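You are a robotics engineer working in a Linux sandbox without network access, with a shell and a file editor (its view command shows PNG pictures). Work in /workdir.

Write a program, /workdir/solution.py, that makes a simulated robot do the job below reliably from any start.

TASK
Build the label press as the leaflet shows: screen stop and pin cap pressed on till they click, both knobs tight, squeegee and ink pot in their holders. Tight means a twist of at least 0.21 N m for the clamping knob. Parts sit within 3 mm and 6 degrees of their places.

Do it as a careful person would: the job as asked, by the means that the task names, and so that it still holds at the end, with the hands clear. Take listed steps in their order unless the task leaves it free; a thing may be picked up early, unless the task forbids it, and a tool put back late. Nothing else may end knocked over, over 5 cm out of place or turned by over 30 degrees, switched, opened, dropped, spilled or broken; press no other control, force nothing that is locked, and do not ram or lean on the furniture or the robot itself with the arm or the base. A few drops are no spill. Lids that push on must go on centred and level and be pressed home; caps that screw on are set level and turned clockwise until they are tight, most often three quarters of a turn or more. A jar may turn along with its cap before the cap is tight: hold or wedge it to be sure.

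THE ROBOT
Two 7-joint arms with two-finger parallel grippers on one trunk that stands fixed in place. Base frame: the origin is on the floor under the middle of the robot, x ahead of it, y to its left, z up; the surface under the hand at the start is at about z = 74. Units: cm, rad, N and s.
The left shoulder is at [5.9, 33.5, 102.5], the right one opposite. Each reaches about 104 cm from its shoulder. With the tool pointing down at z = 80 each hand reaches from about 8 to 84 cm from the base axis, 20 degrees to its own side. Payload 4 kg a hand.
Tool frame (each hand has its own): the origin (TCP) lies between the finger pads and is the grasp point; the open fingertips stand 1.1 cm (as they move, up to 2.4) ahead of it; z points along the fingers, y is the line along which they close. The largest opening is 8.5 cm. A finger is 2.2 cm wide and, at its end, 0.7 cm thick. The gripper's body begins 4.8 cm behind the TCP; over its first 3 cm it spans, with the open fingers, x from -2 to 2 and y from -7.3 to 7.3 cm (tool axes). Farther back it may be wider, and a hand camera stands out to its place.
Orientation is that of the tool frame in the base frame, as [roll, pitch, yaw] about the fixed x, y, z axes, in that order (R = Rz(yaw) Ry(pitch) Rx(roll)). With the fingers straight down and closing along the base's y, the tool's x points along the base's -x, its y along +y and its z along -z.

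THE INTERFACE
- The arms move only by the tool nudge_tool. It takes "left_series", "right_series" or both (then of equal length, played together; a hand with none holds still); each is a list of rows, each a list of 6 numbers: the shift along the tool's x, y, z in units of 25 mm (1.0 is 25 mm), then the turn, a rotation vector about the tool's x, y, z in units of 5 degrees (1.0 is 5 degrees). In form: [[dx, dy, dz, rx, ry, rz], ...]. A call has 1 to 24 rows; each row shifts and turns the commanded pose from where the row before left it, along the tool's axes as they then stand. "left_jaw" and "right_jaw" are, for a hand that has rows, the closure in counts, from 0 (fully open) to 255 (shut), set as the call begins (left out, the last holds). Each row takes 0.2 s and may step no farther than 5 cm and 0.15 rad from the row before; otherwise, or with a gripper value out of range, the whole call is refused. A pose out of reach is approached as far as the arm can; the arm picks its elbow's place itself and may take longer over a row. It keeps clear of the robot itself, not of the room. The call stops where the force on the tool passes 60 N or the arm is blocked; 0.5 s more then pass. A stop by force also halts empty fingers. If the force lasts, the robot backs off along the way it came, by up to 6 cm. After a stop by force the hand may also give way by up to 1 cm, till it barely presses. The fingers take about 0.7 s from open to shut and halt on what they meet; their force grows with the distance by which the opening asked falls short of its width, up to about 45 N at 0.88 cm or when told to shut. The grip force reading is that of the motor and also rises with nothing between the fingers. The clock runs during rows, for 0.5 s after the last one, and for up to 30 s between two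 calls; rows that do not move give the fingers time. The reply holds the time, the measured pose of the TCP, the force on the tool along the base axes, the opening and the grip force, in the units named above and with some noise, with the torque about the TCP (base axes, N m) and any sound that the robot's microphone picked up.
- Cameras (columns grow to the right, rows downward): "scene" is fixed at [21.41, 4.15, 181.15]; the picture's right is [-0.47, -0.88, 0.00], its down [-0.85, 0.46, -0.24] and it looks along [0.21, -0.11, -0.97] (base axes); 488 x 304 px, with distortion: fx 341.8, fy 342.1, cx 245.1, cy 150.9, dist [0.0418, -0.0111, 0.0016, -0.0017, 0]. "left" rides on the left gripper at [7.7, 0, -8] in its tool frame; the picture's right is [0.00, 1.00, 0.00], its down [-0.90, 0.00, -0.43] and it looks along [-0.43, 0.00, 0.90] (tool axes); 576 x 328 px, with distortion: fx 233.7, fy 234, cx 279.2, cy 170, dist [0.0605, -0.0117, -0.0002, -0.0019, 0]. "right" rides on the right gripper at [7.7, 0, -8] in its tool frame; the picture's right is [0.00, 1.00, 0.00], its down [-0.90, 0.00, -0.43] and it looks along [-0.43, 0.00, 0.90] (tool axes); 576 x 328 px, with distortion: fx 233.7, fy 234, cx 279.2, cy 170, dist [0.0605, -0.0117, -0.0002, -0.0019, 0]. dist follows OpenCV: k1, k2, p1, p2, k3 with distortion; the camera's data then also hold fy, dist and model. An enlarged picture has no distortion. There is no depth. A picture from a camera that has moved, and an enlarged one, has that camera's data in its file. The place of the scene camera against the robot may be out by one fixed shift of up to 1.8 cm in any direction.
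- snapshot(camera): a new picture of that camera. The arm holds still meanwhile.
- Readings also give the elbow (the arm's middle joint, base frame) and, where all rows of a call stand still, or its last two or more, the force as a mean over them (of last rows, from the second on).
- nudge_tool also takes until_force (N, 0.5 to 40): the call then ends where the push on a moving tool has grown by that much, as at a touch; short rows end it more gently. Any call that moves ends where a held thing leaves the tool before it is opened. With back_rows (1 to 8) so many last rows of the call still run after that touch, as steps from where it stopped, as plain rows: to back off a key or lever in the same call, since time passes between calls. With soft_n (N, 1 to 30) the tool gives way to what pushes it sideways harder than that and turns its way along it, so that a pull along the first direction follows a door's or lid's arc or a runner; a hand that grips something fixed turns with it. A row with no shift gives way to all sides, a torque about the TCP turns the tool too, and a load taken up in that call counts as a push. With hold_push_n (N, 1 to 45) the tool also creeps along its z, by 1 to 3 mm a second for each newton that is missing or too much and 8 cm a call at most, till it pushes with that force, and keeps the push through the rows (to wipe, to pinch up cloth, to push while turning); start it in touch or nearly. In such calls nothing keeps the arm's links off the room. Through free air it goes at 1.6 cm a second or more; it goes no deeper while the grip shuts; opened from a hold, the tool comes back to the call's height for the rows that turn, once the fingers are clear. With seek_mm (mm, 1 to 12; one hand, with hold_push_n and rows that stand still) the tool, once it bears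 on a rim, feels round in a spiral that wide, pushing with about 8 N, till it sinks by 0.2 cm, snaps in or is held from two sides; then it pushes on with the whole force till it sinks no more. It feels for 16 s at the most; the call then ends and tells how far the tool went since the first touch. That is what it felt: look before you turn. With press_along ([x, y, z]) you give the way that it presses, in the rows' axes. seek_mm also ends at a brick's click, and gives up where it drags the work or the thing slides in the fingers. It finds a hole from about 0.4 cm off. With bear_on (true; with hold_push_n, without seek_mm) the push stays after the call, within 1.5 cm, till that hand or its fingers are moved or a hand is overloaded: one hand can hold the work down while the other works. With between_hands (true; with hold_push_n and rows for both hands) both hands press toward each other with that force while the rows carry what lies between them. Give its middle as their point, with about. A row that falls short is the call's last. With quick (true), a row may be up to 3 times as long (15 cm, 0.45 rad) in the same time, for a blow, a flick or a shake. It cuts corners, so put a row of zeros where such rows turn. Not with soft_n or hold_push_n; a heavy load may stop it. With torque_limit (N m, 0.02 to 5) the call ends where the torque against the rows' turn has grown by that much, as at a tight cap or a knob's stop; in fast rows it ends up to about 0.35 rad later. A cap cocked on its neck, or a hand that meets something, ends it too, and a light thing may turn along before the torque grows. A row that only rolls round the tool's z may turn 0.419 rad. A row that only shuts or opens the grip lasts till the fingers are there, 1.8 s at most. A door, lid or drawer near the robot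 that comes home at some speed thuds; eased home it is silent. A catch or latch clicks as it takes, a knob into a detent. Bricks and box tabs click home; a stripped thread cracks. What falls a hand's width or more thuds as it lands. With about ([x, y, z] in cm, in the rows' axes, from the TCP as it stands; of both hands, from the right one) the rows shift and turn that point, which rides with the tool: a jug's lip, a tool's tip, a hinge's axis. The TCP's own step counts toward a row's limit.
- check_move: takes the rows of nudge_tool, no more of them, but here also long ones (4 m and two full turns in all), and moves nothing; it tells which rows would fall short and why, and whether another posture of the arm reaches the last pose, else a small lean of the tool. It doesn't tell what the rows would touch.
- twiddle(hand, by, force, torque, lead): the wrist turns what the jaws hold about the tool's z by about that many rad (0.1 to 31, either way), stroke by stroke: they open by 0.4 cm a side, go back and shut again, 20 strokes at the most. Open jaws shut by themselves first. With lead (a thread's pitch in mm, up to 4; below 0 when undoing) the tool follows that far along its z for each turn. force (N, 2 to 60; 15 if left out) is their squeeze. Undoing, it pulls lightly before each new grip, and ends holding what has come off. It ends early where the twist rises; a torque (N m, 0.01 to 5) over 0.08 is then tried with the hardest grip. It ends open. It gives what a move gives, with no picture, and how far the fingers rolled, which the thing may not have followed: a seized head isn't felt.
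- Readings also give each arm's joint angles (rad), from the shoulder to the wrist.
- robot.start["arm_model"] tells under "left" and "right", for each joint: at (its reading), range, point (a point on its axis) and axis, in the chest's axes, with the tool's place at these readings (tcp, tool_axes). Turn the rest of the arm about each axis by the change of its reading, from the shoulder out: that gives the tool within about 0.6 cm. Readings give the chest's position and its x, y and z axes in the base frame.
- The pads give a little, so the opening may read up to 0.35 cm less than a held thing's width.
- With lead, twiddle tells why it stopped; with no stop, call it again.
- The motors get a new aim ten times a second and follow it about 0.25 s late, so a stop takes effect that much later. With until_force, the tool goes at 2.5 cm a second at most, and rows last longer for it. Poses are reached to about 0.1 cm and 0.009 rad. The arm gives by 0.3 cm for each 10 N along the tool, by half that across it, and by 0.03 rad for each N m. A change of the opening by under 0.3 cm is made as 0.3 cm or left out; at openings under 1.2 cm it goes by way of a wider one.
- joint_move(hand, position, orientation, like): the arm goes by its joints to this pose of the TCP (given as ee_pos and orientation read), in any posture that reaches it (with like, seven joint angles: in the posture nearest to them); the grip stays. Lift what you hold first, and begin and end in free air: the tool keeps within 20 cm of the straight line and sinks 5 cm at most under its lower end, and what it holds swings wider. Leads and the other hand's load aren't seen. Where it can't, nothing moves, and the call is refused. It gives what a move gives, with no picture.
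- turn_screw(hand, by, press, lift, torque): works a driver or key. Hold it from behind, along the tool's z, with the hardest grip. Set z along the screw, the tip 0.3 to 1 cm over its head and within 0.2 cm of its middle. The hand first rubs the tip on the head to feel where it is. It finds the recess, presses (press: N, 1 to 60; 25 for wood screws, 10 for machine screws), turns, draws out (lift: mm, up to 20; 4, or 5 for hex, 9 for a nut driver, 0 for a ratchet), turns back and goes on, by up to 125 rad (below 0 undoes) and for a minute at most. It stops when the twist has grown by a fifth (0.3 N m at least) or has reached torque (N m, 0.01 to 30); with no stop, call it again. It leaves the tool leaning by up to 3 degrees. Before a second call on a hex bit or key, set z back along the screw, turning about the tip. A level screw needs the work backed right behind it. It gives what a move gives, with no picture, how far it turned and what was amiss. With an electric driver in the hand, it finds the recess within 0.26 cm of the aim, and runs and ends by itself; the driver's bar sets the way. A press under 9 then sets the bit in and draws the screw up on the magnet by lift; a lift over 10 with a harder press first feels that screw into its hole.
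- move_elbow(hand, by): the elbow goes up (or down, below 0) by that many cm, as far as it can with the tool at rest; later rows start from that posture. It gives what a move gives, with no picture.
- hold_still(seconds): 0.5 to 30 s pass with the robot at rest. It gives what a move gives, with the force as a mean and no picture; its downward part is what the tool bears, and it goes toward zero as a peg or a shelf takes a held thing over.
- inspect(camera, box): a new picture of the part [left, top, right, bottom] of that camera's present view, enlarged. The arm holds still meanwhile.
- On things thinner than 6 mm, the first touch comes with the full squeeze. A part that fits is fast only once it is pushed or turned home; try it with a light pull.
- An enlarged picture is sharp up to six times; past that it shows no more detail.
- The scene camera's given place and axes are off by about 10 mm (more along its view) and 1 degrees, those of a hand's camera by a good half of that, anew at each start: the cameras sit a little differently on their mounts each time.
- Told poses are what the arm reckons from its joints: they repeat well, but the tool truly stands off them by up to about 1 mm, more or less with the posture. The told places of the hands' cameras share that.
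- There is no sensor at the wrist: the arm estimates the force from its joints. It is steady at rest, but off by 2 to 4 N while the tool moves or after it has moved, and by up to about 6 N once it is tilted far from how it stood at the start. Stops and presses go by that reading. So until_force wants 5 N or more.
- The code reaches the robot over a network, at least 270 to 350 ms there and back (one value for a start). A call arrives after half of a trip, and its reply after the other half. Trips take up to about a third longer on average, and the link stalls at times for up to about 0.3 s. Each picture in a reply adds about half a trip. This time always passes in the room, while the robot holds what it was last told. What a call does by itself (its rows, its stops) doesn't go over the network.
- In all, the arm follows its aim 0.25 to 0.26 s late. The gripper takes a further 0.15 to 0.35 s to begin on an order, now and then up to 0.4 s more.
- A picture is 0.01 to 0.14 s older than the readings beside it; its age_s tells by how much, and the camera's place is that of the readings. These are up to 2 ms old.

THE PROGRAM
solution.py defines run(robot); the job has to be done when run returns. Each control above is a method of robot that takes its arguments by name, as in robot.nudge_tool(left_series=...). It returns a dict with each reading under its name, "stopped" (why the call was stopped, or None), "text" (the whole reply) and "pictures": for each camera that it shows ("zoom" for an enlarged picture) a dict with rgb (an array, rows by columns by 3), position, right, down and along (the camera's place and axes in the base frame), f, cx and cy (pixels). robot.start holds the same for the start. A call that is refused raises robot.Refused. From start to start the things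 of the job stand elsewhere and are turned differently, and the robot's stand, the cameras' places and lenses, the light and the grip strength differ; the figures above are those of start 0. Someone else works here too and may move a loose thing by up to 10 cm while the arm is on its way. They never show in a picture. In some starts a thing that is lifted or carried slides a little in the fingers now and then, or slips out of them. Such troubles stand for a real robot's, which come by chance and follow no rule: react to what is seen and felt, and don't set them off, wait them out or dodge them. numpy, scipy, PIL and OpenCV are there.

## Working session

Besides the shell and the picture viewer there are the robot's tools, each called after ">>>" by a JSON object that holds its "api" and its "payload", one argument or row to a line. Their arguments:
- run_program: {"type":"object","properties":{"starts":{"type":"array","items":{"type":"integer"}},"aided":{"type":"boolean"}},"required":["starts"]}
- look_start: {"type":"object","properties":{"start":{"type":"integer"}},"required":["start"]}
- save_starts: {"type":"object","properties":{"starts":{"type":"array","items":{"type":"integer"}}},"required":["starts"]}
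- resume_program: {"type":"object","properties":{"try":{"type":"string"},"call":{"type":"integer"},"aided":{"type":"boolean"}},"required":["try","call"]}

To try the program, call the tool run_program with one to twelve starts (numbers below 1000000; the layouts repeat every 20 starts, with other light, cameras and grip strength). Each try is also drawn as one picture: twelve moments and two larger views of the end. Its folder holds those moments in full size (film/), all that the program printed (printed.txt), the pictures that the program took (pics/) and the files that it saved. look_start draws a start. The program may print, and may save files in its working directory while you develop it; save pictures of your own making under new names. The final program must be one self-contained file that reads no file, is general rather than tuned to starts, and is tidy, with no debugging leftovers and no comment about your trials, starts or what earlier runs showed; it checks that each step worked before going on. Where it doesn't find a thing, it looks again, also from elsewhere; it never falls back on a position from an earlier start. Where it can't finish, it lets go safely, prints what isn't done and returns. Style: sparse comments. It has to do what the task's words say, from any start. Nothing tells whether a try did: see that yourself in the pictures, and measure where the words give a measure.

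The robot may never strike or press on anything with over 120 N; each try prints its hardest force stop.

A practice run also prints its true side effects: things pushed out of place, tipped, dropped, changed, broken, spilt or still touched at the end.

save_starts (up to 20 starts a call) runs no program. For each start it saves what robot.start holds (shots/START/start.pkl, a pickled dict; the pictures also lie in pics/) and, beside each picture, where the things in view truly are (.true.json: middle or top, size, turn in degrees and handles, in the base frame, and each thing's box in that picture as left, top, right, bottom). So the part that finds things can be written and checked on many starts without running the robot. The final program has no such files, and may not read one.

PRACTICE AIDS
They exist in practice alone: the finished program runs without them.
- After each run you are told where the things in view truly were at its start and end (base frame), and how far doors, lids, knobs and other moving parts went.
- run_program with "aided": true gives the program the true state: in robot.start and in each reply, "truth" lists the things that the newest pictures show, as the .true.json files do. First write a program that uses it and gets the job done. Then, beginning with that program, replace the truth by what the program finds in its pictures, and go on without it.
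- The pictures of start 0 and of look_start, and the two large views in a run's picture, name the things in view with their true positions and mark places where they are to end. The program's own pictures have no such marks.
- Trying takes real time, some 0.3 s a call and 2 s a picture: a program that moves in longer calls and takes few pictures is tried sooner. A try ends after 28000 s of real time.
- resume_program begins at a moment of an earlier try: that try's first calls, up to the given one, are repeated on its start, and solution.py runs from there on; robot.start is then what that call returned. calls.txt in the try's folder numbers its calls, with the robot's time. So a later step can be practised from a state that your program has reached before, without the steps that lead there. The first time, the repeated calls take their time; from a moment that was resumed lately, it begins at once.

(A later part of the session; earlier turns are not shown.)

```bash
cd /workdir; cat src/d_hand.py
```

```text
# ---------------------------------------------------------------- the arms

OPEN = 8.5
ALOFT = TABLE + 27


class Trouble(Exception):
    """A step went wrong in a way that a fresh look and a new try may mend."""


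class Dropped(Trouble):
    pass


class Moved(Trouble):
    pass


class Shifted(Trouble):
    pass


class Lost(Trouble):
    pass


def fingertip(width):
    """How far the fingertips stand ahead of the TCP at this opening."""
    return math.sqrt(5.7 ** 2 - (width / 2 - 0.55) ** 2) - 3.25


def finger_outlines(width):
    y, z = width / 2, fingertip(width)
    pad = np.array([[y, z - 4], [y + 1.3, z - 4], [y + 1.3, z - 0.9], [y + 0.7, z], [y, z]])
    links = np.array([[0.6, -9], [7, -9], [max(7, y + 3.1), -6.5], [y + 3.1, z - 4.1], [y + 1.3, z - 3.6], [y, z - 3.8], [0.6, -7]])
    return (pad, 1.1), (links, 1.85)


@functools.lru_cache(None)
def finger_shape(width):
    s = Shape()
    for (outline, half), side in itertools.product(finger_outlines(width), (1, -1)):
        s.prism(outline * (side, 1), -half, half, ALONG_X, top=0, foot=0, side=0)
    return s.done()


def box_points(low, high, pitch):
    grid = np.meshgrid(*[np.linspace(a, b, math.ceil((b - a) / pitch) + 1) for a, b in zip(low, high)])
    P = np.stack(grid, -1).reshape(-1, 3)
    return P[(np.isclose(P, low) | np.isclose(P, high)).any(1)]


@functools.lru_cache(None)
def hand_points(width):
    """Points on the skin of the fingers, and of the rest of the hand up to the wrist."""
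    groups = []
    for (outline, half), pitch in zip(finger_outlines(width), (0.55, 1.2)):
        ring = np.vstack([np.linspace(a, b, math.ceil(norm(b - a) / pitch), endpoint=False)
                          for a, b in zip(outline, np.roll(outline, -1, 0))])
        groups.append(np.array([(x, side * y, z) for x in np.linspace(-half, half, 4) for y, z in ring for side in (1, -1)]))
    body = [groups[1], box_points((-1.8, -2.4, -6), (1.8, 2.4, -4.8), 1.2), box_points((-5.8, -2.5, -11.6), (-3, 2.5, -8), 1.8),
            box_points((6.4, -2.3, -11.5), (10, 2.3, -7.8), 1.8), box_points((4, -4.6, -17), (7.8, 4.6, -14), 3)]
    body += [np.c_[circle(3.9 if z > -13 else 4.9, 12), np.full(12, z)] for z in np.arange(-10, -37, -3.0)]
    return groups[0], np.vstack(body)


class Arm:
    """The arm's reach, from the joint model taken as a shoulder, an elbow and a wrist."""

    SWIVELS = np.radians([0, -15, 15, -30, 30])

    def __init__(self, model, chest):
        self.limits = np.array(model["range"])
        points, axes, T = [], [], np.eye(4)
        for point, axis, at in zip(np.array(model["point"]), unit(model["axis"]), model["at"]):
            points.append(apply(T, point))
            axes.append(T[:3, :3] @ axis)
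            T = T @ frame(point) @ spin(-at * axis) @ frame(-point)
        self.signs = np.sign(np.array(axes)[::2, 2])
        self.home = T[:3, :3] @ np.array(model["tool_axes"]).T
        self.shoulder = np.array(model["point"][1]) + chest
        self.upper, self.fore = points[3][2] - points[1][2], points[5][2] - points[3][2]
        self.tool = apply(T, model["tcp"])[2] - points[5][2]

    def postures(self, poses):
        """Joint angles for each pose and each swivel of the elbow, and the shoulder's distance from the wrist."""
        d = poses[:, :3, 3] - poses[:, :3, 2] * self.tool - self.shoulder
        stretch = np.linalg.norm(d, axis=1)
        D = np.clip(stretch, 12, self.upper + self.fore - 0.01)[:, None, None]
        d = unit(d)[:, None]
        up = unit(Z - d * d[..., 2:])
        out = np.cos(self.SWIVELS)[:, None] * up + np.sin(self.SWIVELS)[:, None] * np.cross(d, up)
        a = (self.upper ** 2 - self.fore ** 2 + D * D) / (2 * D)
        elbow = a * d + np.sqrt(self.upper ** 2 - a * a) * out
        z1, z2 = unit(elbow), unit(D * d - elbow)
        y = unit(np.cross(z1, z2))
        upper = np.stack([np.cross(y, z1), y, z1], -1)
        wrist = np.stack([np.cross(y, z2), y, z2], -2) @ (poses[:, None, :3, :3] @ self.home.T)

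        def ball(M):
            return np.arctan2(M[..., 1, 2], M[..., 0, 2]), np.arccos(np.clip(M[..., 2, 2], -1, 1)), np.arctan2(M[..., 2, 1], -M[..., 2, 0])

        q = np.stack([*ball(upper), np.arccos(np.clip((z1 * z2).sum(-1), -1, 1)), *ball(wrist)], -1)
        q[..., ::2] *= self.signs
        return q, stretch

    def elbow_top(self, T):
        return self.shoulder[2] + self.upper * math.cos(self.postures(T[None])[0][0, 0, 1])

    def ease(self, poses):
        """A cost for each pose that grows near the joints' ends and is infinite out of reach, and its posture."""
        q, stretch = self.postures(np.array(poses).reshape(-1, 4, 4))
        room = np.minimum(q - self.limits[:, 0], self.limits[:, 1] - q)
        cost = (np.clip(0.35 - room, 0, None) ** 2).sum(-1) * 12 + np.abs(self.SWIVELS) * 0.5
        cost += np.clip(0.3 - q[..., 5], 0, None) * 2 + np.clip(np.abs(q[..., 4]) - 1.6, 0, None)
        cost[room.min(-1) < 0.07] = np.inf
        k = cost.argmin(1)
        i = np.arange(len(k))
        far = stretch - (self.upper + self.fore - 5)
        return cost[i, k] + np.where(far > 4, np.inf, np.clip(far, 0, None) * 0.15), q[i, k]


def swing(A, B, lap=0, step=4.8, turn=0.145):
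    """Poses from A to B in steps that a row may take; lap 1 rolls the long way round."""
    axis = np.cross(A[:3, 2], B[:3, 2])
    tilt = unit(axis) * math.atan2(norm(axis), A[:3, 2] @ B[:3, 2])
    roll = rotvec((rot(tilt) @ A[:3, :3]).T @ B[:3, :3])[2]
    roll -= lap * math.copysign(2 * math.pi, roll)
    shift = B[:3, 3] - A[:3, 3]
    n = max(1, math.ceil(max(norm(shift) / step, math.hypot(norm(tilt), roll) / turn)))
    return [frame(A[:3, 3] + s * shift, rot(s * tilt) @ A[:3, :3] @ rot(s * roll * Z)) for s in np.arange(1, n + 1) / n]


def rows_through(poses):
    steps = [inv(A) @ B for A, B in zip(poses, poses[1:])]
    return [[float(x) for x in np.r_[S[:3, 3] / 2.5, rotvec(S[:3, :3]) / rad(5)].round(5)] for S in steps]


class Hand:
    def __init__(self, job, name):
        self.job, self.robot, self.name = job, job.robot, name
        start = self.robot.start
        self.arm = Arm(start["arm_model"][name], np.array(start["chest position"]))
        self.side = 1 if name == "left" else -1
        self.fix, self.offset, self.bias, self.mounts = np.eye(4), np.eye(4), np.zeros(3), []
        self.held, self.grip, self.width, self.tint = None, None, 0.0, None
        self.parked, self.mean, self.usual = False, self.told, np.zeros(3)
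        self.lens = start["pictures"][name]
        self.first = self.take_in(self.lens)

    def reading(self, what):
        return np.array(self.job.state[f"{self.name}_{what}"], float)

    @property
    def opening(self):
        return float(self.reading("opening"))

    @property
    def told(self):
        return frame(self.reading("ee_pos"), Rotation.from_euler("xyz", self.reading("orientation")).as_matrix())

    @property
    def T(self):
        """The tool's pose, in the terms of the camera's last picture; offset is what the base's look has added."""
        return self.offset @ shifted(self.told, self.bias)

    @property
    def load(self):
        """The held thing's corners."""
        return apply(self.T @ self.grip, self.held.shape.corners)

    @property
    def camera(self):
        return self.T @ self.mount @ self.fix

    def take_in(self, pic):
        view = View(pic, self.fix, self.tint)
        if len(self.mounts) < 12:
            self.mounts.append(inv(self.told) @ view.told)
            mounts = np.array(self.mounts)
            self.mount = frame(mounts[:, :3, 3].mean(0), Rotation.from_matrix(mounts[:, :3, :3]).mean().as_matrix())
        view.mount, view.fingers = self.mount, [finger_shape(round(self.opening, 1))]
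        self.bias = view.tool[:3, 3] - self.told[:3, 3]
        view.told = self.offset @ view.told
        return view

    def picture(self, points=None, margin=1.0):
        """The whole view, or an enlargement round these points."""
        lens = self.lens
        h, w = lens["rgb"].shape[:2]
        if points is not None:
            C = apply(inv(self.camera), np.reshape(points, (-1, 3)))
            C = C[C[:, 2] > 2]
        if points is None or not len(C):
            return self.take_in(self.job.call("snapshot", camera=self.name)["pictures"][self.name])
        xy = C[:, :2] / C[:, 2:]
        r2 = np.minimum((xy * xy).sum(1, keepdims=True), 2.5)
        k1, k2 = lens.get("dist", (0, 0))[:2]
        uv = xy * (1 + k1 * r2 + k2 * r2 * r2) * lens["f"] + (lens["cx"], lens["cy"])
        pad = margin * lens["f"] / C[:, 2].mean()
        low, high = np.clip(uv.min(0) - pad, 0, (w, h)), np.clip(uv.max(0) + pad, 0, (w, h))
        size = np.array([w, h]) * np.clip(((high - low) / (w, h)).max(), 1 / 6, 1)
        low = np.clip((low + high - size) / 2, 0, (w, h) - size)
        box = [int(v) for v in (*low, *(low + size))]
        return self.take_in(self.job.call("inspect", camera=self.name, box=box)["pictures"]["zoom"])

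    def play(self, rows, jaw=None, **options):
        if jaw is not None:
            options[f"{self.name}_jaw"] = int(np.clip(round(255 * (1 - jaw / OPEN)), 0, 255))
        for k in range(0, len(rows), 24):
            reply = self.job.call("nudge_tool", **{f"{self.name}_series": rows[k:k + 24]}, **options)
            self.reckon(rows[k:k + 24])
            if reply["stopped"]:
                break
        return reply

    def reckon(self, rows):
        """Each move ends with an error of its own; mean is the pose about which they scatter."""
        for row in np.array(rows):
            self.mean = self.mean @ frame(row[:3] * 2.5, rot(row[3:] * rad(5)))
        miss = gap(self.mean, self.told)
        self.mean = nudged(self.mean, miss * (0.35 if norm(miss[:3]) < 0.17 and norm(miss[3:]) < 0.012 else 1))

    def rows_to(self, T, step):
        A = self.offset @ shifted(self.mean, self.bias)
        return rows_through([A, *swing(A, T, step=step)])

    def line(self, T, step=4.8, jaw=None, rest=0, **options):
        return self.play(self.rows_to(T, step) + [[0.0] * 6] * rest, jaw, **options)

    def set_jaw(self, width):
        return self.play([[0.0] * 6], width)

    def push(self, T, force, step=0.25):
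        """Moves on to T, slowly, till the push has grown by force."""
        reply = self.line(T, max(step, norm(gap(self.T, T)[:3]) / 22), until_force=force)
        self.check()
        return reply

    def bear(self, way, force, rows=3, **options):
        """Presses along the way with this force."""
        reply = self.play([[0.0] * 6] * rows, hold_push_n=force, press_along=(way @ self.T[:3, :3]).tolist(), **options)
        self.check()
        return reply

    def at(self, T, within=0.6):
        d = gap(self.T, T)
        return norm(d[:3]) < within and norm(d[3:]) < within * 0.05

    def can_follow(self, poses):
        keep = np.unique(np.linspace(0, len(poses) - 1, min(24, len(poses))).round().astype(int))
        rows = rows_through([self.T] + [poses[k] for k in keep])
        return "fall short" not in self.robot.check_move(**{f"{self.name}_series": rows})["text"]

    def can_reach(self, T):
        """Whether the robot has any posture for this pose."""
        text = self.robot.check_move(**{f"{self.name}_series": rows_through([self.T, *swing(self.T, T, step=25, turn=0.5)])})["text"]
        return "fall short" not in text or "another posture" in text

    def roll_room(self, poses):
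        """How near the last joint would come to its end along the poses."""
        q = self.arm.postures(np.array([self.T, *poses]))[0][:, 0]
        wrist = np.unwrap(q[:, 6] + np.cos(np.minimum(q[:, 5], math.pi / 2)) * np.unwrap(q[:, 4]))
        now = self.reading("joint angles")
        end = now[6] + math.cos(min(abs(now[5]), math.pi / 2)) * now[4] + wrist[-1] - wrist[0]
        return self.arm.limits[6, 1] - abs(end)

    def skin(self, T, width, every=2):
        P = np.vstack(hand_points(round(width, 1)))[::every]
        if self.held:
            P = np.r_[P, apply(self.grip, self.held.shape.corners)]
        return apply(T, P)

    def hull(self):
        """A tree of points on the whole arm as it stands."""
        joints = self.arm.shoulder, self.reading("elbow"), self.T[:3, 3] - self.T[:3, 2] * self.arm.tool
        ball = unit(box_points((-1, -1, -1), (1, 1, 1), 0.7)) * 5.2
        links = [P + ball for A, B in zip(joints, joints[1:]) for P in np.linspace(A, B, 14)]
        return cKDTree(np.vstack([self.skin(self.T, self.opening, 1), *links]))

    def routes(self, T, width):
        """Ways to T over everything on the table and round the other arm, simplest first."""
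        A, job = self.T, self.job
        other = job.other(self).hull()

        def apart(P):
            return other.query(self.skin(P, width), distance_upper_bound=6)[0].min()

        least = min(4.5, apart(A) - 0.7, apart(T) - 0.7)
        lift = max(TABLE + 9.0 - self.skin(P, width)[:, 2].min() + P[2, 3] for P in (A, *swing(A, T, step=20, turn=0.4)))
        middle = (A[:3, 3] + T[:3, 3]) / 2 - self.arm.shoulder
        detours = [None] + [self.arm.shoulder[:2] + unit(middle[:2]) * r for r in (45, 35)]
        asides = (0,) if job.other(self).parked else (0, 12, 22)
        for extra, aside, via, lap in itertools.product((0, 3, 7, 14), asides, detours, (0, 1)):
            B, C = (shifted(P, Z * max(0, lift + extra - P[2, 3])) for P in (A, T))
            near = [norm(P[:3, 3] - job.other(self).T[:3, 3]) < 45 for P in (A, T)]
            E, F = (shifted(P, Y * self.side * aside * k) for P, k in zip((B, C), near))
            bend = np.zeros(3) if via is None else np.r_[via - (E[:2, 3] + F[:2, 3]) / 2, 0]
            length = norm(F[:3, 3] - E[:3, 3]) + 1e-3
            cruise = swing(E, F, lap, step=4.8 * length / (length + 3.2 * norm(bend)))
            cruise = [shifted(P, bend * math.sin(math.pi * (k + 1) / len(cruise))) for k, P in enumerate(cruise)]
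            if len(cruise) > 70 or self.roll_room(cruise) < -0.35:
                continue
            up, out, back, down = (swing(P, Q) if norm(gap(P, Q)) > 0.05 else [] for P, Q in ((A, B), (B, E), (F, C), (C, T)))
            route = up + out + cruise + back + down
            if (all(job.clearance(self.skin(P, width), 1.2, [self.held]) >= 1.2 for P in (out + cruise + back)[:-1])
                    and all(apart(P) >= least for P in route)):
                yield route

    def travel(self, T, jaw=None, then=(), alone=True):
        """Carries the tool to T, in a posture from which the poses in then can be reached."""
        onward = [P for A, B in zip([T, *then], then) for P in swing(A, B)]
        if alone:
            self.job.make_way(self)
        self.parked, self.offset = False, frame(self.usual)
        # High up the shoulder is near its dead point, and straight moves wind the arm up.
        high = not self.held and self.T[2, 3] > ALOFT - 1
        if high or not self.glide(T, jaw, onward) or (self.wound > 1.8 and not self.held):
            self.reposture(T)
            if not self.glide(T, jaw, onward):
                raise Trouble(f"the {self.name} arm can't get there")
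        if alone and 0.7 < self.wound < 1.5:
            self.check(self.job.call("move_elbow", hand=self.name, by=0.7 * (self.arm.elbow_top(self.T) - self.reading("elbow")[2])))
        if not self.at(T) or (onward and not self.can_follow(onward)):
            raise Trouble(f"the {self.name} arm can't get there")

    @property
    def wound(self):
        return abs(self.reading("joint angles")[2])

    def glide(self, T, jaw, onward):
        for route in itertools.islice(self.routes(T, max(self.opening, jaw or 0)), 4):
            if self.can_follow(route + onward):
                self.check(self.play(rows_through([self.T, *route]), jaw))
                if not self.at(T):
                    self.check(self.line(T))
                return True
        return False

    def reposture(self, T):
        """Goes by the joints, elbow up, to somewhere over T."""
        inward = np.r_[self.arm.shoulder[:2] - T[:2, 3], 0]
        aloft = [shifted(T, Z * max(0, ALOFT - T[2, 3]) * k + inward * pull) for k, pull in ((1, 0), (1, 0.12), (0.6, 0), (1, 0.25), (1, -0.3))]
        choices = [(P, q) for P, cost, q in zip(aloft, *self.arm.ease(aloft))
                   if cost < np.inf and self.job.clearance(self.skin(P, OPEN), 4, [self.held]) >= 4][:2]
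        out = self.T[:3, 3] - self.arm.shoulder
        hub = frame([*(self.arm.shoulder[:2] + unit(out[:2]) * 36), ALOFT + 6], self.T[:3, :3])
        for start in (shifted(self.T, Z * max(0, ALOFT - self.T[2, 3])), hub):
            if choices and not self.at(start, 1.5):
                self.check(self.line(start))
            for P, q in choices:
                try:
                    self.check(self.job.call("joint_move", hand=self.name, position=P[:3, 3].tolist(), like=q.tolist(),
                                             orientation=Rotation.from_matrix(P[:3, :3]).as_euler("xyz").tolist()))
                except self.robot.Refused:
                    continue
                return self.reckon([])

    def check(self, reply=None):
        if self.held and self.opening < self.width - 0.45:
            raise Dropped(f"the {self.held.name} slipped out of the fingers")
        if reply and reply["stopped"]:
            raise Trouble(f"the {self.name} arm was stopped: {reply['stopped']}")
        return reply

    def looking(self, point, distance, azimuth, tilt, roll=0.0):
        """The tool's pose for a view of the point, tilted from straight down toward the azimuth."""
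        R = rot(Z * azimuth) @ rot(-Y * tilt) @ np.c_[-Y, -X, -Z] @ rot(Z * roll)
        return frame(point - R[:, 2] * distance, R) @ inv(self.mount)
```

```bash
cd /workdir; cat src/e_plan.py src/f_scene.py
```

```text
# ---------------------------------------------------------------- choosing a hand and a grasp

HOVER = 7.0


@functools.lru_cache(None)
def grasps_of(kind):
    """Poses of the tool in the part's frame, with their widths and costs."""
    found = []
    for middle, axis, width, most, least in kind.pinches:
        skin = np.vstack(hand_points(round(width + 0.5, 1)))
        for angle, side, bite in itertools.product(range(0, 360, 15), (1, -1), np.arange(most, least - 0.01, -0.25)):
            z, y = rot(axis * rad(angle)) @ np.roll(axis, 1), side * axis
            G = frame(middle + z * (bite - fingertip(width)), np.c_[np.cross(y, z), y, z])
            if kind.shape.distance(apply(G, skin), 0.05) >= 0.05:
                found.append((G, width, 0.7 * (most - bite) + 0.3 * abs(math.sin(2 * rad(angle)))))
    return tuple(np.array(column) for column in zip(*found))


@functools.lru_cache(None)
def hand_corners(width):
    return tuple(P[ConvexHull(P).vertices] for P in hand_points(width))


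class Plan:
    """The hand takes the thing with the tool at grasp in its frame, and brings it to the target."""

    def __init__(self, hand, key, grasp, width, target, final):
        self.hand, self.key, self.grasp, self.width, self.target, self.final = hand, key, grasp, width, target, final


class Planner:
    def __init__(self, job, thing):
        self.job, self.thing, self.kind = job, thing, thing.kind
        self.G, self.widths, self.costs = grasps_of(thing.kind)

    def candidates(self, T):
        """The pairs of a like turn and a grasp that come from above and keep off the table, and the tool's poses."""
        tools = T @ self.kind.alike[:, None] @ self.G
        fine = (abs(tools[..., 2, 1]) < 0.3) & (tools[..., 2, 2] < -0.3)
        for width in set(self.widths):
            i, j = np.nonzero(fine & (self.widths == width))
            for P, margin in zip(hand_corners(round(width, 1)), (0.1, 0.5)):
                fine[i, j] &= (tools[i, j, 2, :3] @ P.T).min(1, initial=99) + tools[i, j, 2, 3] > self.job.level + margin
        i, j = np.nonzero(fine)
        return i, j, tools[i, j]

    def strain(self, hand, tools):
        tilt = np.arccos(np.clip(-tools[:, 2, 2], -1, 1))
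        return hand.arm.ease(tools)[0] + 0.6 * tilt ** 2 + 4 * abs(tools[:, 2, 1])

    def room(self, tool, width, least):
        fingers, body = hand_points(round(min(width, OPEN), 1))
        return min(self.job.clearance(apply(tool, fingers), least + 0.1, [self.thing]),
                   self.job.clearance(apply(tool, body), least + 0.45, [self.thing]) - 0.35) >= least

    def options(self, hand, way, spare, least):
        """For each grasp its cost along the way, and the like turn of the part that makes it so."""
        i, j, tools = self.candidates(way[-1])
        moves = [T @ inv(way[-1]) for T in way]
        strain = np.max([self.strain(hand, move @ tools) for move in moves], 0)
        cost, turn = np.full(len(self.G), np.inf), np.zeros(len(self.G), int)
        for k in strain.argsort()[:np.isfinite(strain).sum()]:
            if cost[j[k]] == np.inf and all(self.room(move @ tools[k], self.widths[j[k]] + extra, least)
                                            for move, extra in [(moves[-1], 0), *((move, spare) for move in moves[::-1])]):
                cost[j[k]], turn[j[k]] = strain[k], i[k]
        return cost, turn

    def on_table(self, hand, T):
        return self.options(hand, [shifted(T, Z * h) for h in (HOVER, HOVER / 2, 0)], 0.9, 0.1)

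    def rough(self, hand, T):
        """The costs of on_table, were nothing in the way."""
        _, j, tools = self.candidates(T)
        cost = np.full(len(self.G), np.inf)
        np.minimum.at(cost, j, self.strain(hand, tools))
        return cost

    def halts(self):
        """Poses on the table in which the thing might be set down and gripped anew."""
        kind, now = self.kind, self.thing.T[2, :3]
        usual = (kind.alike[:, :3, :3] @ kind.rests[0][2, :3] @ now).max() > 0.95
        for spot in self.job.free_spots(self.thing):
            for rest in kind.all_rests[:1 if usual else None]:
                for yaw in np.arange(0, kind.period(rest) - 0.01, rad(20)):
                    yield frame([*spot, self.job.level], rot(Z * yaw)) @ rest

    def refuges(self, hand):
        """The halts at which the hand can set the thing down as it holds it now, easiest first."""
        found = []
        for T in self.halts():
            T = max(T @ self.kind.alike, key=lambda P: P[2, :3] @ hand.grip[2, :3] * -1 - abs(P[2, :3] @ hand.grip[1, :3]))
            for P in (T, frame(T[:3, 3]) @ spin(Z * math.pi) @ frame(R=T[:3, :3])):
                tool = P @ inv(hand.grip)
                found.append((self.strain(hand, tool[None])[0] + norm(gap(hand.T, tool) * (0.02, 0.02, 0, 0.3, 0.3, 0.3)), P, tool))
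        found.sort(key=lambda f: f[0])
        return [P for cost, P, tool in found[:40] if cost < np.inf and self.room(tool, hand.width + 1, 0.0)]

    def plan(self, way, finishers):
        """The next move toward the end of the way: straight there, or to a halt on the table."""
        hands, bans = self.job.hands, self.job.bans
        own = np.array([[cost + bans.get((self.kind, hand, j), 0) for j, cost in enumerate(self.costs)] for hand in hands])
        pick, pick_turn = map(np.array, zip(*[self.on_table(hand, self.thing.T) for hand in hands]))
        place, place_turn = map(np.array, zip(*[self.options(hand, way, 0.7, 0.02) for hand in hands]))
        place[[hand not in finishers for hand in hands]] += 20
        pick, target, final = pick + own, way[-1], True
        note("plan", self.kind.name, np.isfinite(pick).sum(1), np.isfinite(place).sum(1), (pick + place).min(1).round(2))  #dev
        if (pick + place).min() > 5:
            halt = self.relay(pick, place, own)
            if halt and halt[0] + 2.5 < (pick + place).min():
                (_, target, place, place_turn), final = halt, False
        h, j = np.unravel_index((pick + place).argmin(), pick.shape)
        if pick[h, j] + place[h, j] == np.inf:
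            raise Trouble(f"no grasp suits the {self.kind.name}")
        self.thing.T = self.thing.T @ self.kind.alike[pick_turn[h, j]]
        return Plan(hands[h], (self.kind, hands[h], j), self.G[j], self.widths[j], target @ self.kind.alike[place_turn[h, j]], final)

    def relay(self, pick, place, own):
        halts, hands = list(self.halts()), self.job.hands
        if not halts:
            return None
        M, checked = np.array([[self.rough(hand, T) for hand in hands] for T in halts]), {}
        for _ in range(25):
            onward = place
            for _ in range(3):
                rest = (M + own + onward).min((1, 2))
                onward = np.minimum(place, (M + rest[:, None, None] + 2.5).min(0))
            total = (pick + M).min((1, 2)) + rest
            k = total.argmin()
            if total[k] == np.inf:
                break
            if k in checked:
                note("relay", total[k].round(2), halts[k][:3, 3].round(1), halts[k][2, :3].round(2))  #dev
                return total[k], halts[k], M[k], checked[k]
            M[k], checked[k] = map(np.array, zip(*[self.on_table(hand, halts[k]) for hand in hands]))
        return None


# ---------------------------------------------------------------- knowing the table

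SPOTS = {"right": [(54, -20), (54, -55), (30, -58), (30, -20)], "left": [(54, 15), (30, 18)]}
MORE_SPOTS = {"right": [(42, -38), (68, -40), (45, -76), (22, -40), (66, -14)], "left": [(42, 0), (68, 8), (44, 36), (22, 2), (22, 36)]}


class Scene:
    """The robot, and what it knows of the things on the table."""

    def __init__(self, robot):
        self.robot, self.state = robot, dict(robot.start)
        self.hands = self.left, self.right = Hand(self, "left"), Hand(self, "right")
        self.things, self.hints, self.upset, self.bans = [], [], set(), {}
        self.base = self.top = self.cells = None
        self.level, self.snaps = TABLE, 0

    def call(self, name, **arguments):
        reply = getattr(self.robot, name)(**arguments)
        self.state.update(reply)
        self.snaps += "snap" in str(reply.get("heard"))
        return reply

    def other(self, hand):
        return self.left if hand is self.right else self.right

    def clearance(self, P, limit, skip=()):
        limit = min(limit, P[:, 2].min() - self.level)
        low, high = P.min(0), P.max(0)
        for shape, T in self.bodies(skip):
            mid = apply(T, shape.mid)
            if norm(mid - np.clip(mid, low, high)) < shape.radius + limit:
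                limit = shape.distance(apply(inv(T), P), limit)
        return limit

    def bodies(self, skip=()):
        """Every known shape with its pose."""
        lying = [(thing.shape, thing.T) for thing in self.things if thing not in skip]
        return lying + [(hand.held.shape, hand.T @ hand.grip) for hand in self.hands if hand.held and hand.held not in skip]

    def near(self, point, reach, skip=()):
        return [(shape, T) for shape, T in self.bodies(skip) if norm(apply(T, shape.mid) - point) < reach + shape.radius]

    def free_spots(self, thing, most=9):
        size = thing.shape.radius
        room = cv2.distanceTransform(np.uint8((GRID[..., :2] @ self.top[:, :2].T + self.top[:, 2]).max(2) < -1), cv2.DIST_L2, 3)
        for other in self.things:
            if other is not thing:
                outline = ConvexHull(other.corners[:, :2]).equations
                room = np.minimum(room, (GRID[..., :2] @ outline[:, :2].T + outline[:, 2]).max(2))
        reach = [abs(np.linalg.norm(GRID[..., :2] - hand.arm.shoulder[:2], axis=2) - 50) for hand in self.hands]
        merit = np.where(room > size + 2, np.minimum(room - size, 7) - 0.15 * np.maximum(*reach) - np.clip(np.minimum(*reach) - 12, 0, None), -99)
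        spots = []
        while len(spots) < most and merit.max() > -15:
            spots.append(GRID[np.unravel_index(merit.argmax(), merit.shape)][:2])
            merit[np.linalg.norm(GRID[..., :2] - spots[-1], axis=2) < 11] = -99
        return spots

    def make_way(self, hand):
        self.park(self.other(hand))

    def park(self, hand):
        if not hand.parked:
            hand.travel(frame([34, hand.side * 60, 106], rot(Z * rad(180 + hand.side * 40)) @ DOWN), alone=False)
            hand.parked = True

    def view_from(self, hand, poses, costs, alone=True, jaw=OPEN, margin=2.0, ahead=None):
        """Goes to the easiest of these poses that works, and from which the tool can move by ahead."""
        costs = hand.arm.ease(poses)[0] + costs
        other, reach = self.other(hand).hull(), np.zeros(3) if ahead is None else 2 * ahead
        clear = (poses[k] for k in costs.argsort()[:np.isfinite(costs).sum()]
                 if self.clearance(hand.skin(poses[k], jaw), margin, [hand.held]) >= margin
                 and (alone or other.query(hand.skin(shifted(poses[k], reach), jaw), distance_upper_bound=6)[0].min() > 4))
        for T in itertools.islice(clear, 5 if alone else 14):
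            try:
                if alone:
                    self.make_way(hand)
                if hand.can_reach(T):
                    hand.travel(T, None if hand.held else jaw, [] if ahead is None else [shifted(T, ahead)], alone)
                    return True
            except Dropped:
                raise
            except Trouble:
                continue
        return False

    def look_at(self, hand, spot, distance, swerve=0.0):
        point = np.array([*spot[:2], self.level])
        out = math.atan2(*(point - hand.arm.shoulder)[1::-1])
        ways = list(itertools.product((swerve, out + swerve), np.radians([0, 10, 20, 30, 40, -10, -20, -30])))
        return self.view_from(hand, [hand.looking(point, distance, *way) for way in ways],
                              np.array([2 * abs(tilt) + 0.2 * abs(azimuth - swerve) for azimuth, tilt in ways]))

    def nearest_hand(self, point):
        return min(self.hands, key=lambda hand: norm(point[:2] - hand.arm.shoulder[:2]))

    def survey(self):
        """Finds the base and the leaflet, tunes both cameras on the base, then finds the parts."""
        views, found = [], None
        for spots in (SPOTS, MORE_SPOTS):
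            for hand in (self.left, self.right):
                mine = [hand.picture() for spot in spots[hand.name] if self.look_at(hand, spot, 42)]
                if hand.tint is None:
                    hand.tint = table_tint([hand.first, *mine])
                for view in mine:
                    view.tint = hand.tint
                views += mine
            found = max(filter(None, map(find_base, views)), key=lambda fit: fit.support * fit.count, default=None)
            if found and found.support > 0.3:
                break
        else:
            raise Trouble("the base is not to be seen")
        self.base = Thing(BASE, frame([*found.T[:2, 3], TABLE], rot(Z * heading(found.T))))
        self.chart(views)
        right, left = self.tune(self.right), self.tune(self.left)
        self.base.T = nudged(right, gap(right, left) / 2)
        self.level = self.base.T[2, 3]
        self.right.usual, self.left.usual = gap(right, self.base.T)[:3], gap(left, self.base.T)[:3]
        self.chart(views)
        for hand in (self.left, self.right):
            for spot in SPOTS[hand.name]:
                if self.look_at(hand, spot, 42):
                    self.observe(hand)
        self.follow_hints()

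    def chart(self, views):
        cells = survey_map(views)
        self.top = ConvexHull(GRID[cv2.erode(np.uint8(cells > 0), np.ones((3, 3))) > 0][:, :2]).equations - (0, 0, 1)
        leaflet = find_leaflet(cells, views)
        self.things = [self.base] + ([] if leaflet is None else [Thing(LEAFLET, leaflet)])

    def tune(self, hand):
        """Learns how the camera sits on the hand, from views of the base from several sides."""
        point = apply(self.base.T, (0, 0, 1))
        out = math.atan2(*(point - hand.arm.shoulder)[1::-1])
        views = []
        for distance, azimuth, tilt, roll in ((32, 0, 10, -80), (24, -75, 26, 0), (30, 0, 50, 0), (22, 0, 15, 0), (24, 75, 26, 0), (32, 0, 10, 80)):
            leans = [(k, lean) for k in (1, 0.8, 0.6) for lean in (0, 12, 24, -12, -24)]
            poses = [frame(point, rot(rot(Z * out) @ Y * -rad(lean))) @ frame(-point)
                     @ hand.looking(point, distance, out + k * rad(azimuth), rad(tilt), k * rad(roll)) for k, lean in leans]
            if self.view_from(hand, poses, np.array([4 * (1 - k) + abs(lean) / 20 for k, lean in leans])):
                views.append(hand.picture(self.base.corners, 0.5))
        fit = calibrate(BASE.shape, self.base.T, views) if len(views) > 2 else None
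        note("tune", hand.name, len(views), fit and (round(fit.support, 2), gap(self.base.T, fit.T).round(3), fit.sigma[6:].round(3)), hand.fix[:3, 3].round(2))  #dev
        if fit is None or fit.support < 0.35:
            raise Trouble(f"the {hand.name} camera can't be tuned on the base")
        self.base.T = frame(fit.T[:3, 3], rot(Z * heading(fit.T)))
        return self.base.T

    def move_base(self, T):
        move = T @ inv(self.base.T)
        for thing in self.things:
            if thing.fitted or thing is self.base:
                thing.T = move @ thing.T

    def find_base_again(self):
        was = self.base.T
        for hand in sorted(self.hands, key=lambda hand: norm((was[:3, 3] - hand.arm.shoulder)[:2])):
            for swerve in (0, 0.9):
                if self.look_at(hand, self.base.mid, 44, swerve):
                    view = hand.picture()
                    found = find_base(view, self.fitted())
                    if found and found.support > 0.25:
                        self.move_base(frame([*found.T[:2, 3], self.level], rot(Z * heading(found.T))))
                        fit = settle(BASE.shape, self.base.T, [hand.picture(self.base.corners, 1)], FLAT, (span(1), span(1), [0]),
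                                     self.bodies([self.base]))
                        note("base again", gap(was, fit.T).round(2), round(fit.support, 2))  #dev
                        if fit.support > 0.3:
                            return self.move_base(frame([*fit.T[:2, 3], self.level], rot(Z * heading(fit.T))))
                        self.move_base(was)

    def fitted(self):
        """The shape of the base with all that is on it."""
        shape = Shape()
        for thing in self.things:
            if thing.fitted or thing is self.base:
                shape.add(thing.shape, inv(self.base.T) @ thing.T)
        return Kind("press", shape.done())

    def levels_at(self, point):
        x, y, _ = abs(apply(inv(self.base.T), point))
        outside = max(x - 11.5, y - 13.3)
        return [self.level] * int(outside > -3) + [self.level + PLATE] * int(outside < 3)

    def sought(self):
        """The kinds that an unknown patch may be."""
        kinds = [kind for kind in PARTS if sum(t.kind is kind and t.fitted for t in self.things) < kind.count]
        known = {thing.kind for thing in self.things}
        return kinds + [STAND] * (STAND not in known) + [CRADLE, FULL_CRADLE] * (CRADLE not in known)

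    def add(self, thing, view):
        if thing.kind is FULL_CRADLE:
            parts = [Thing(CRADLE, thing.T), Thing(PIN, thing.T @ PIN_IN_CRADLE)]
            parts[1].quality, parts[1].cradled = thing.quality, True
        else:
            parts = [thing]
        if thing.kind is CAP:
            thing.T = mouth_first(thing.T, view)
        note("found", thing.name, thing.mid.round(2), round(math.degrees(heading(thing.T))), thing.T[2, :3].round(2), round(thing.quality, 2))  #dev
        self.things += parts
        return parts

    def observe(self, hand, reach=38.0):
        """Forgets things that have gone from their places in this view, and looks closely at what is new."""
        view = hand.picture()
        centre = view.on_level((view.w / 2, view.h / 2), self.level)
        canvas = Canvas(view, centre, 8, top=self.top)
        for thing in list(self.things):
            if thing.kind.pinches and not thing.fitted and norm(thing.mid - centre) < reach:
                clear = view.open_to(apply(thing.T, thing.shape.P[::9]), self.near(thing.mid, 12, [thing])).mean()
                if clear > 0.75 and canvas.judge(thing.shape, thing.T)[0] < -0.1:
                    note("gone", thing.name)  #dev
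                    self.forget(thing)
        for shape, T in self.bodies():
            canvas.cover(shape, T, 3)
        rim = cv2.dilate(np.uint8(~Canvas(view, centre, 8).free), np.ones((9, 9)), borderValue=1) > 0
        for blob in canvas.blobs(self.level):
            outline = canvas.footprint(blob, self.level + 1)
            spot = outline.mean(0)
            if norm(spot - centre) > reach or np.ptp(outline, axis=0).max() > 40 or not (blob & canvas.free).any():
                continue
            found = [] if (blob & rim).any() else self.study(hand, outline)
            for thing in found:
                canvas.cover(thing.shape, thing.T, 3)
            if not found:
                self.hints.append(spot)

    def study(self, hand, outline):
        """Names the things within this outline, from an enlarged picture."""
        spot, found = outline.mean(0), []
        view = hand.picture(outline, 2.5)
        canvas = Canvas(view, spot, 7, self.bodies(), self.top)
        area = np.zeros(canvas.free.shape, np.uint8)
        cv2.fillConvexPoly(area, cv2.convexHull(np.int32(canvas.view.pixels(outline))), 1)
        area = cv2.dilate(area, np.ones((7, 7))) > 0
        for _ in range(3):
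            patch = np.any([blob & area for blob in canvas.blobs(self.level, 0.8)] + [area & False], 0)
            thing = canvas.identify(self.sought(), patch, self.levels_at(spot), self.upset, self.near(spot, 10))
            if thing is None or self.clearance(apply(thing.T, thing.shape.P[::3]), 0) < -0.45:
                break
            found += self.add(thing, view)
            canvas.cover(thing.shape, thing.T, 3)
        return found

    def forget(self, thing):
        self.things.remove(thing)
        self.hints.append(thing.mid)

    def loose(self, kind):
        return sorted((t for t in self.things if t.kind is kind and not t.fitted), key=lambda t: -t.quality)

    def follow_hints(self, kind=None):
        """Looks at the places where something unknown showed, till the kind is found."""
        seen = []
        while self.hints and len(seen) < 8 and not (kind and self.loose(kind)):
            spot = self.hints.pop()
            explained = not kind and self.clearance(np.array([[*spot[:2], self.level + 1.2]]), 1.1) < 1.1
            if not explained and all(norm((spot - other)[:2]) > 6 for other in seen):
                seen.append(spot)
                hand = self.nearest_hand(spot)
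                note("hint", spot.round(1))  #dev
                if self.look_at(hand, spot, 34):
                    self.observe(hand, 24)

    def locate(self, kind):
        """A loose thing of this kind. Looks for one if none is known."""
        self.follow_hints(kind)
        for spots, distance, swerve in ((SPOTS, 42, 0), (MORE_SPOTS, 36, 0), (SPOTS, 36, 0.9), (MORE_SPOTS, 36, -0.9)):
            for hand in self.hands:
                for spot in spots[hand.name]:
                    if self.loose(kind):
                        return self.loose(kind)[0]
                    if self.look_at(hand, spot, distance, swerve):
                        self.observe(hand)
            self.follow_hints(kind)
            self.upset.add(kind)
        if not self.loose(kind):
            raise Lost(f"the {kind.name} is not to be found")
        return self.loose(kind)[0]
```

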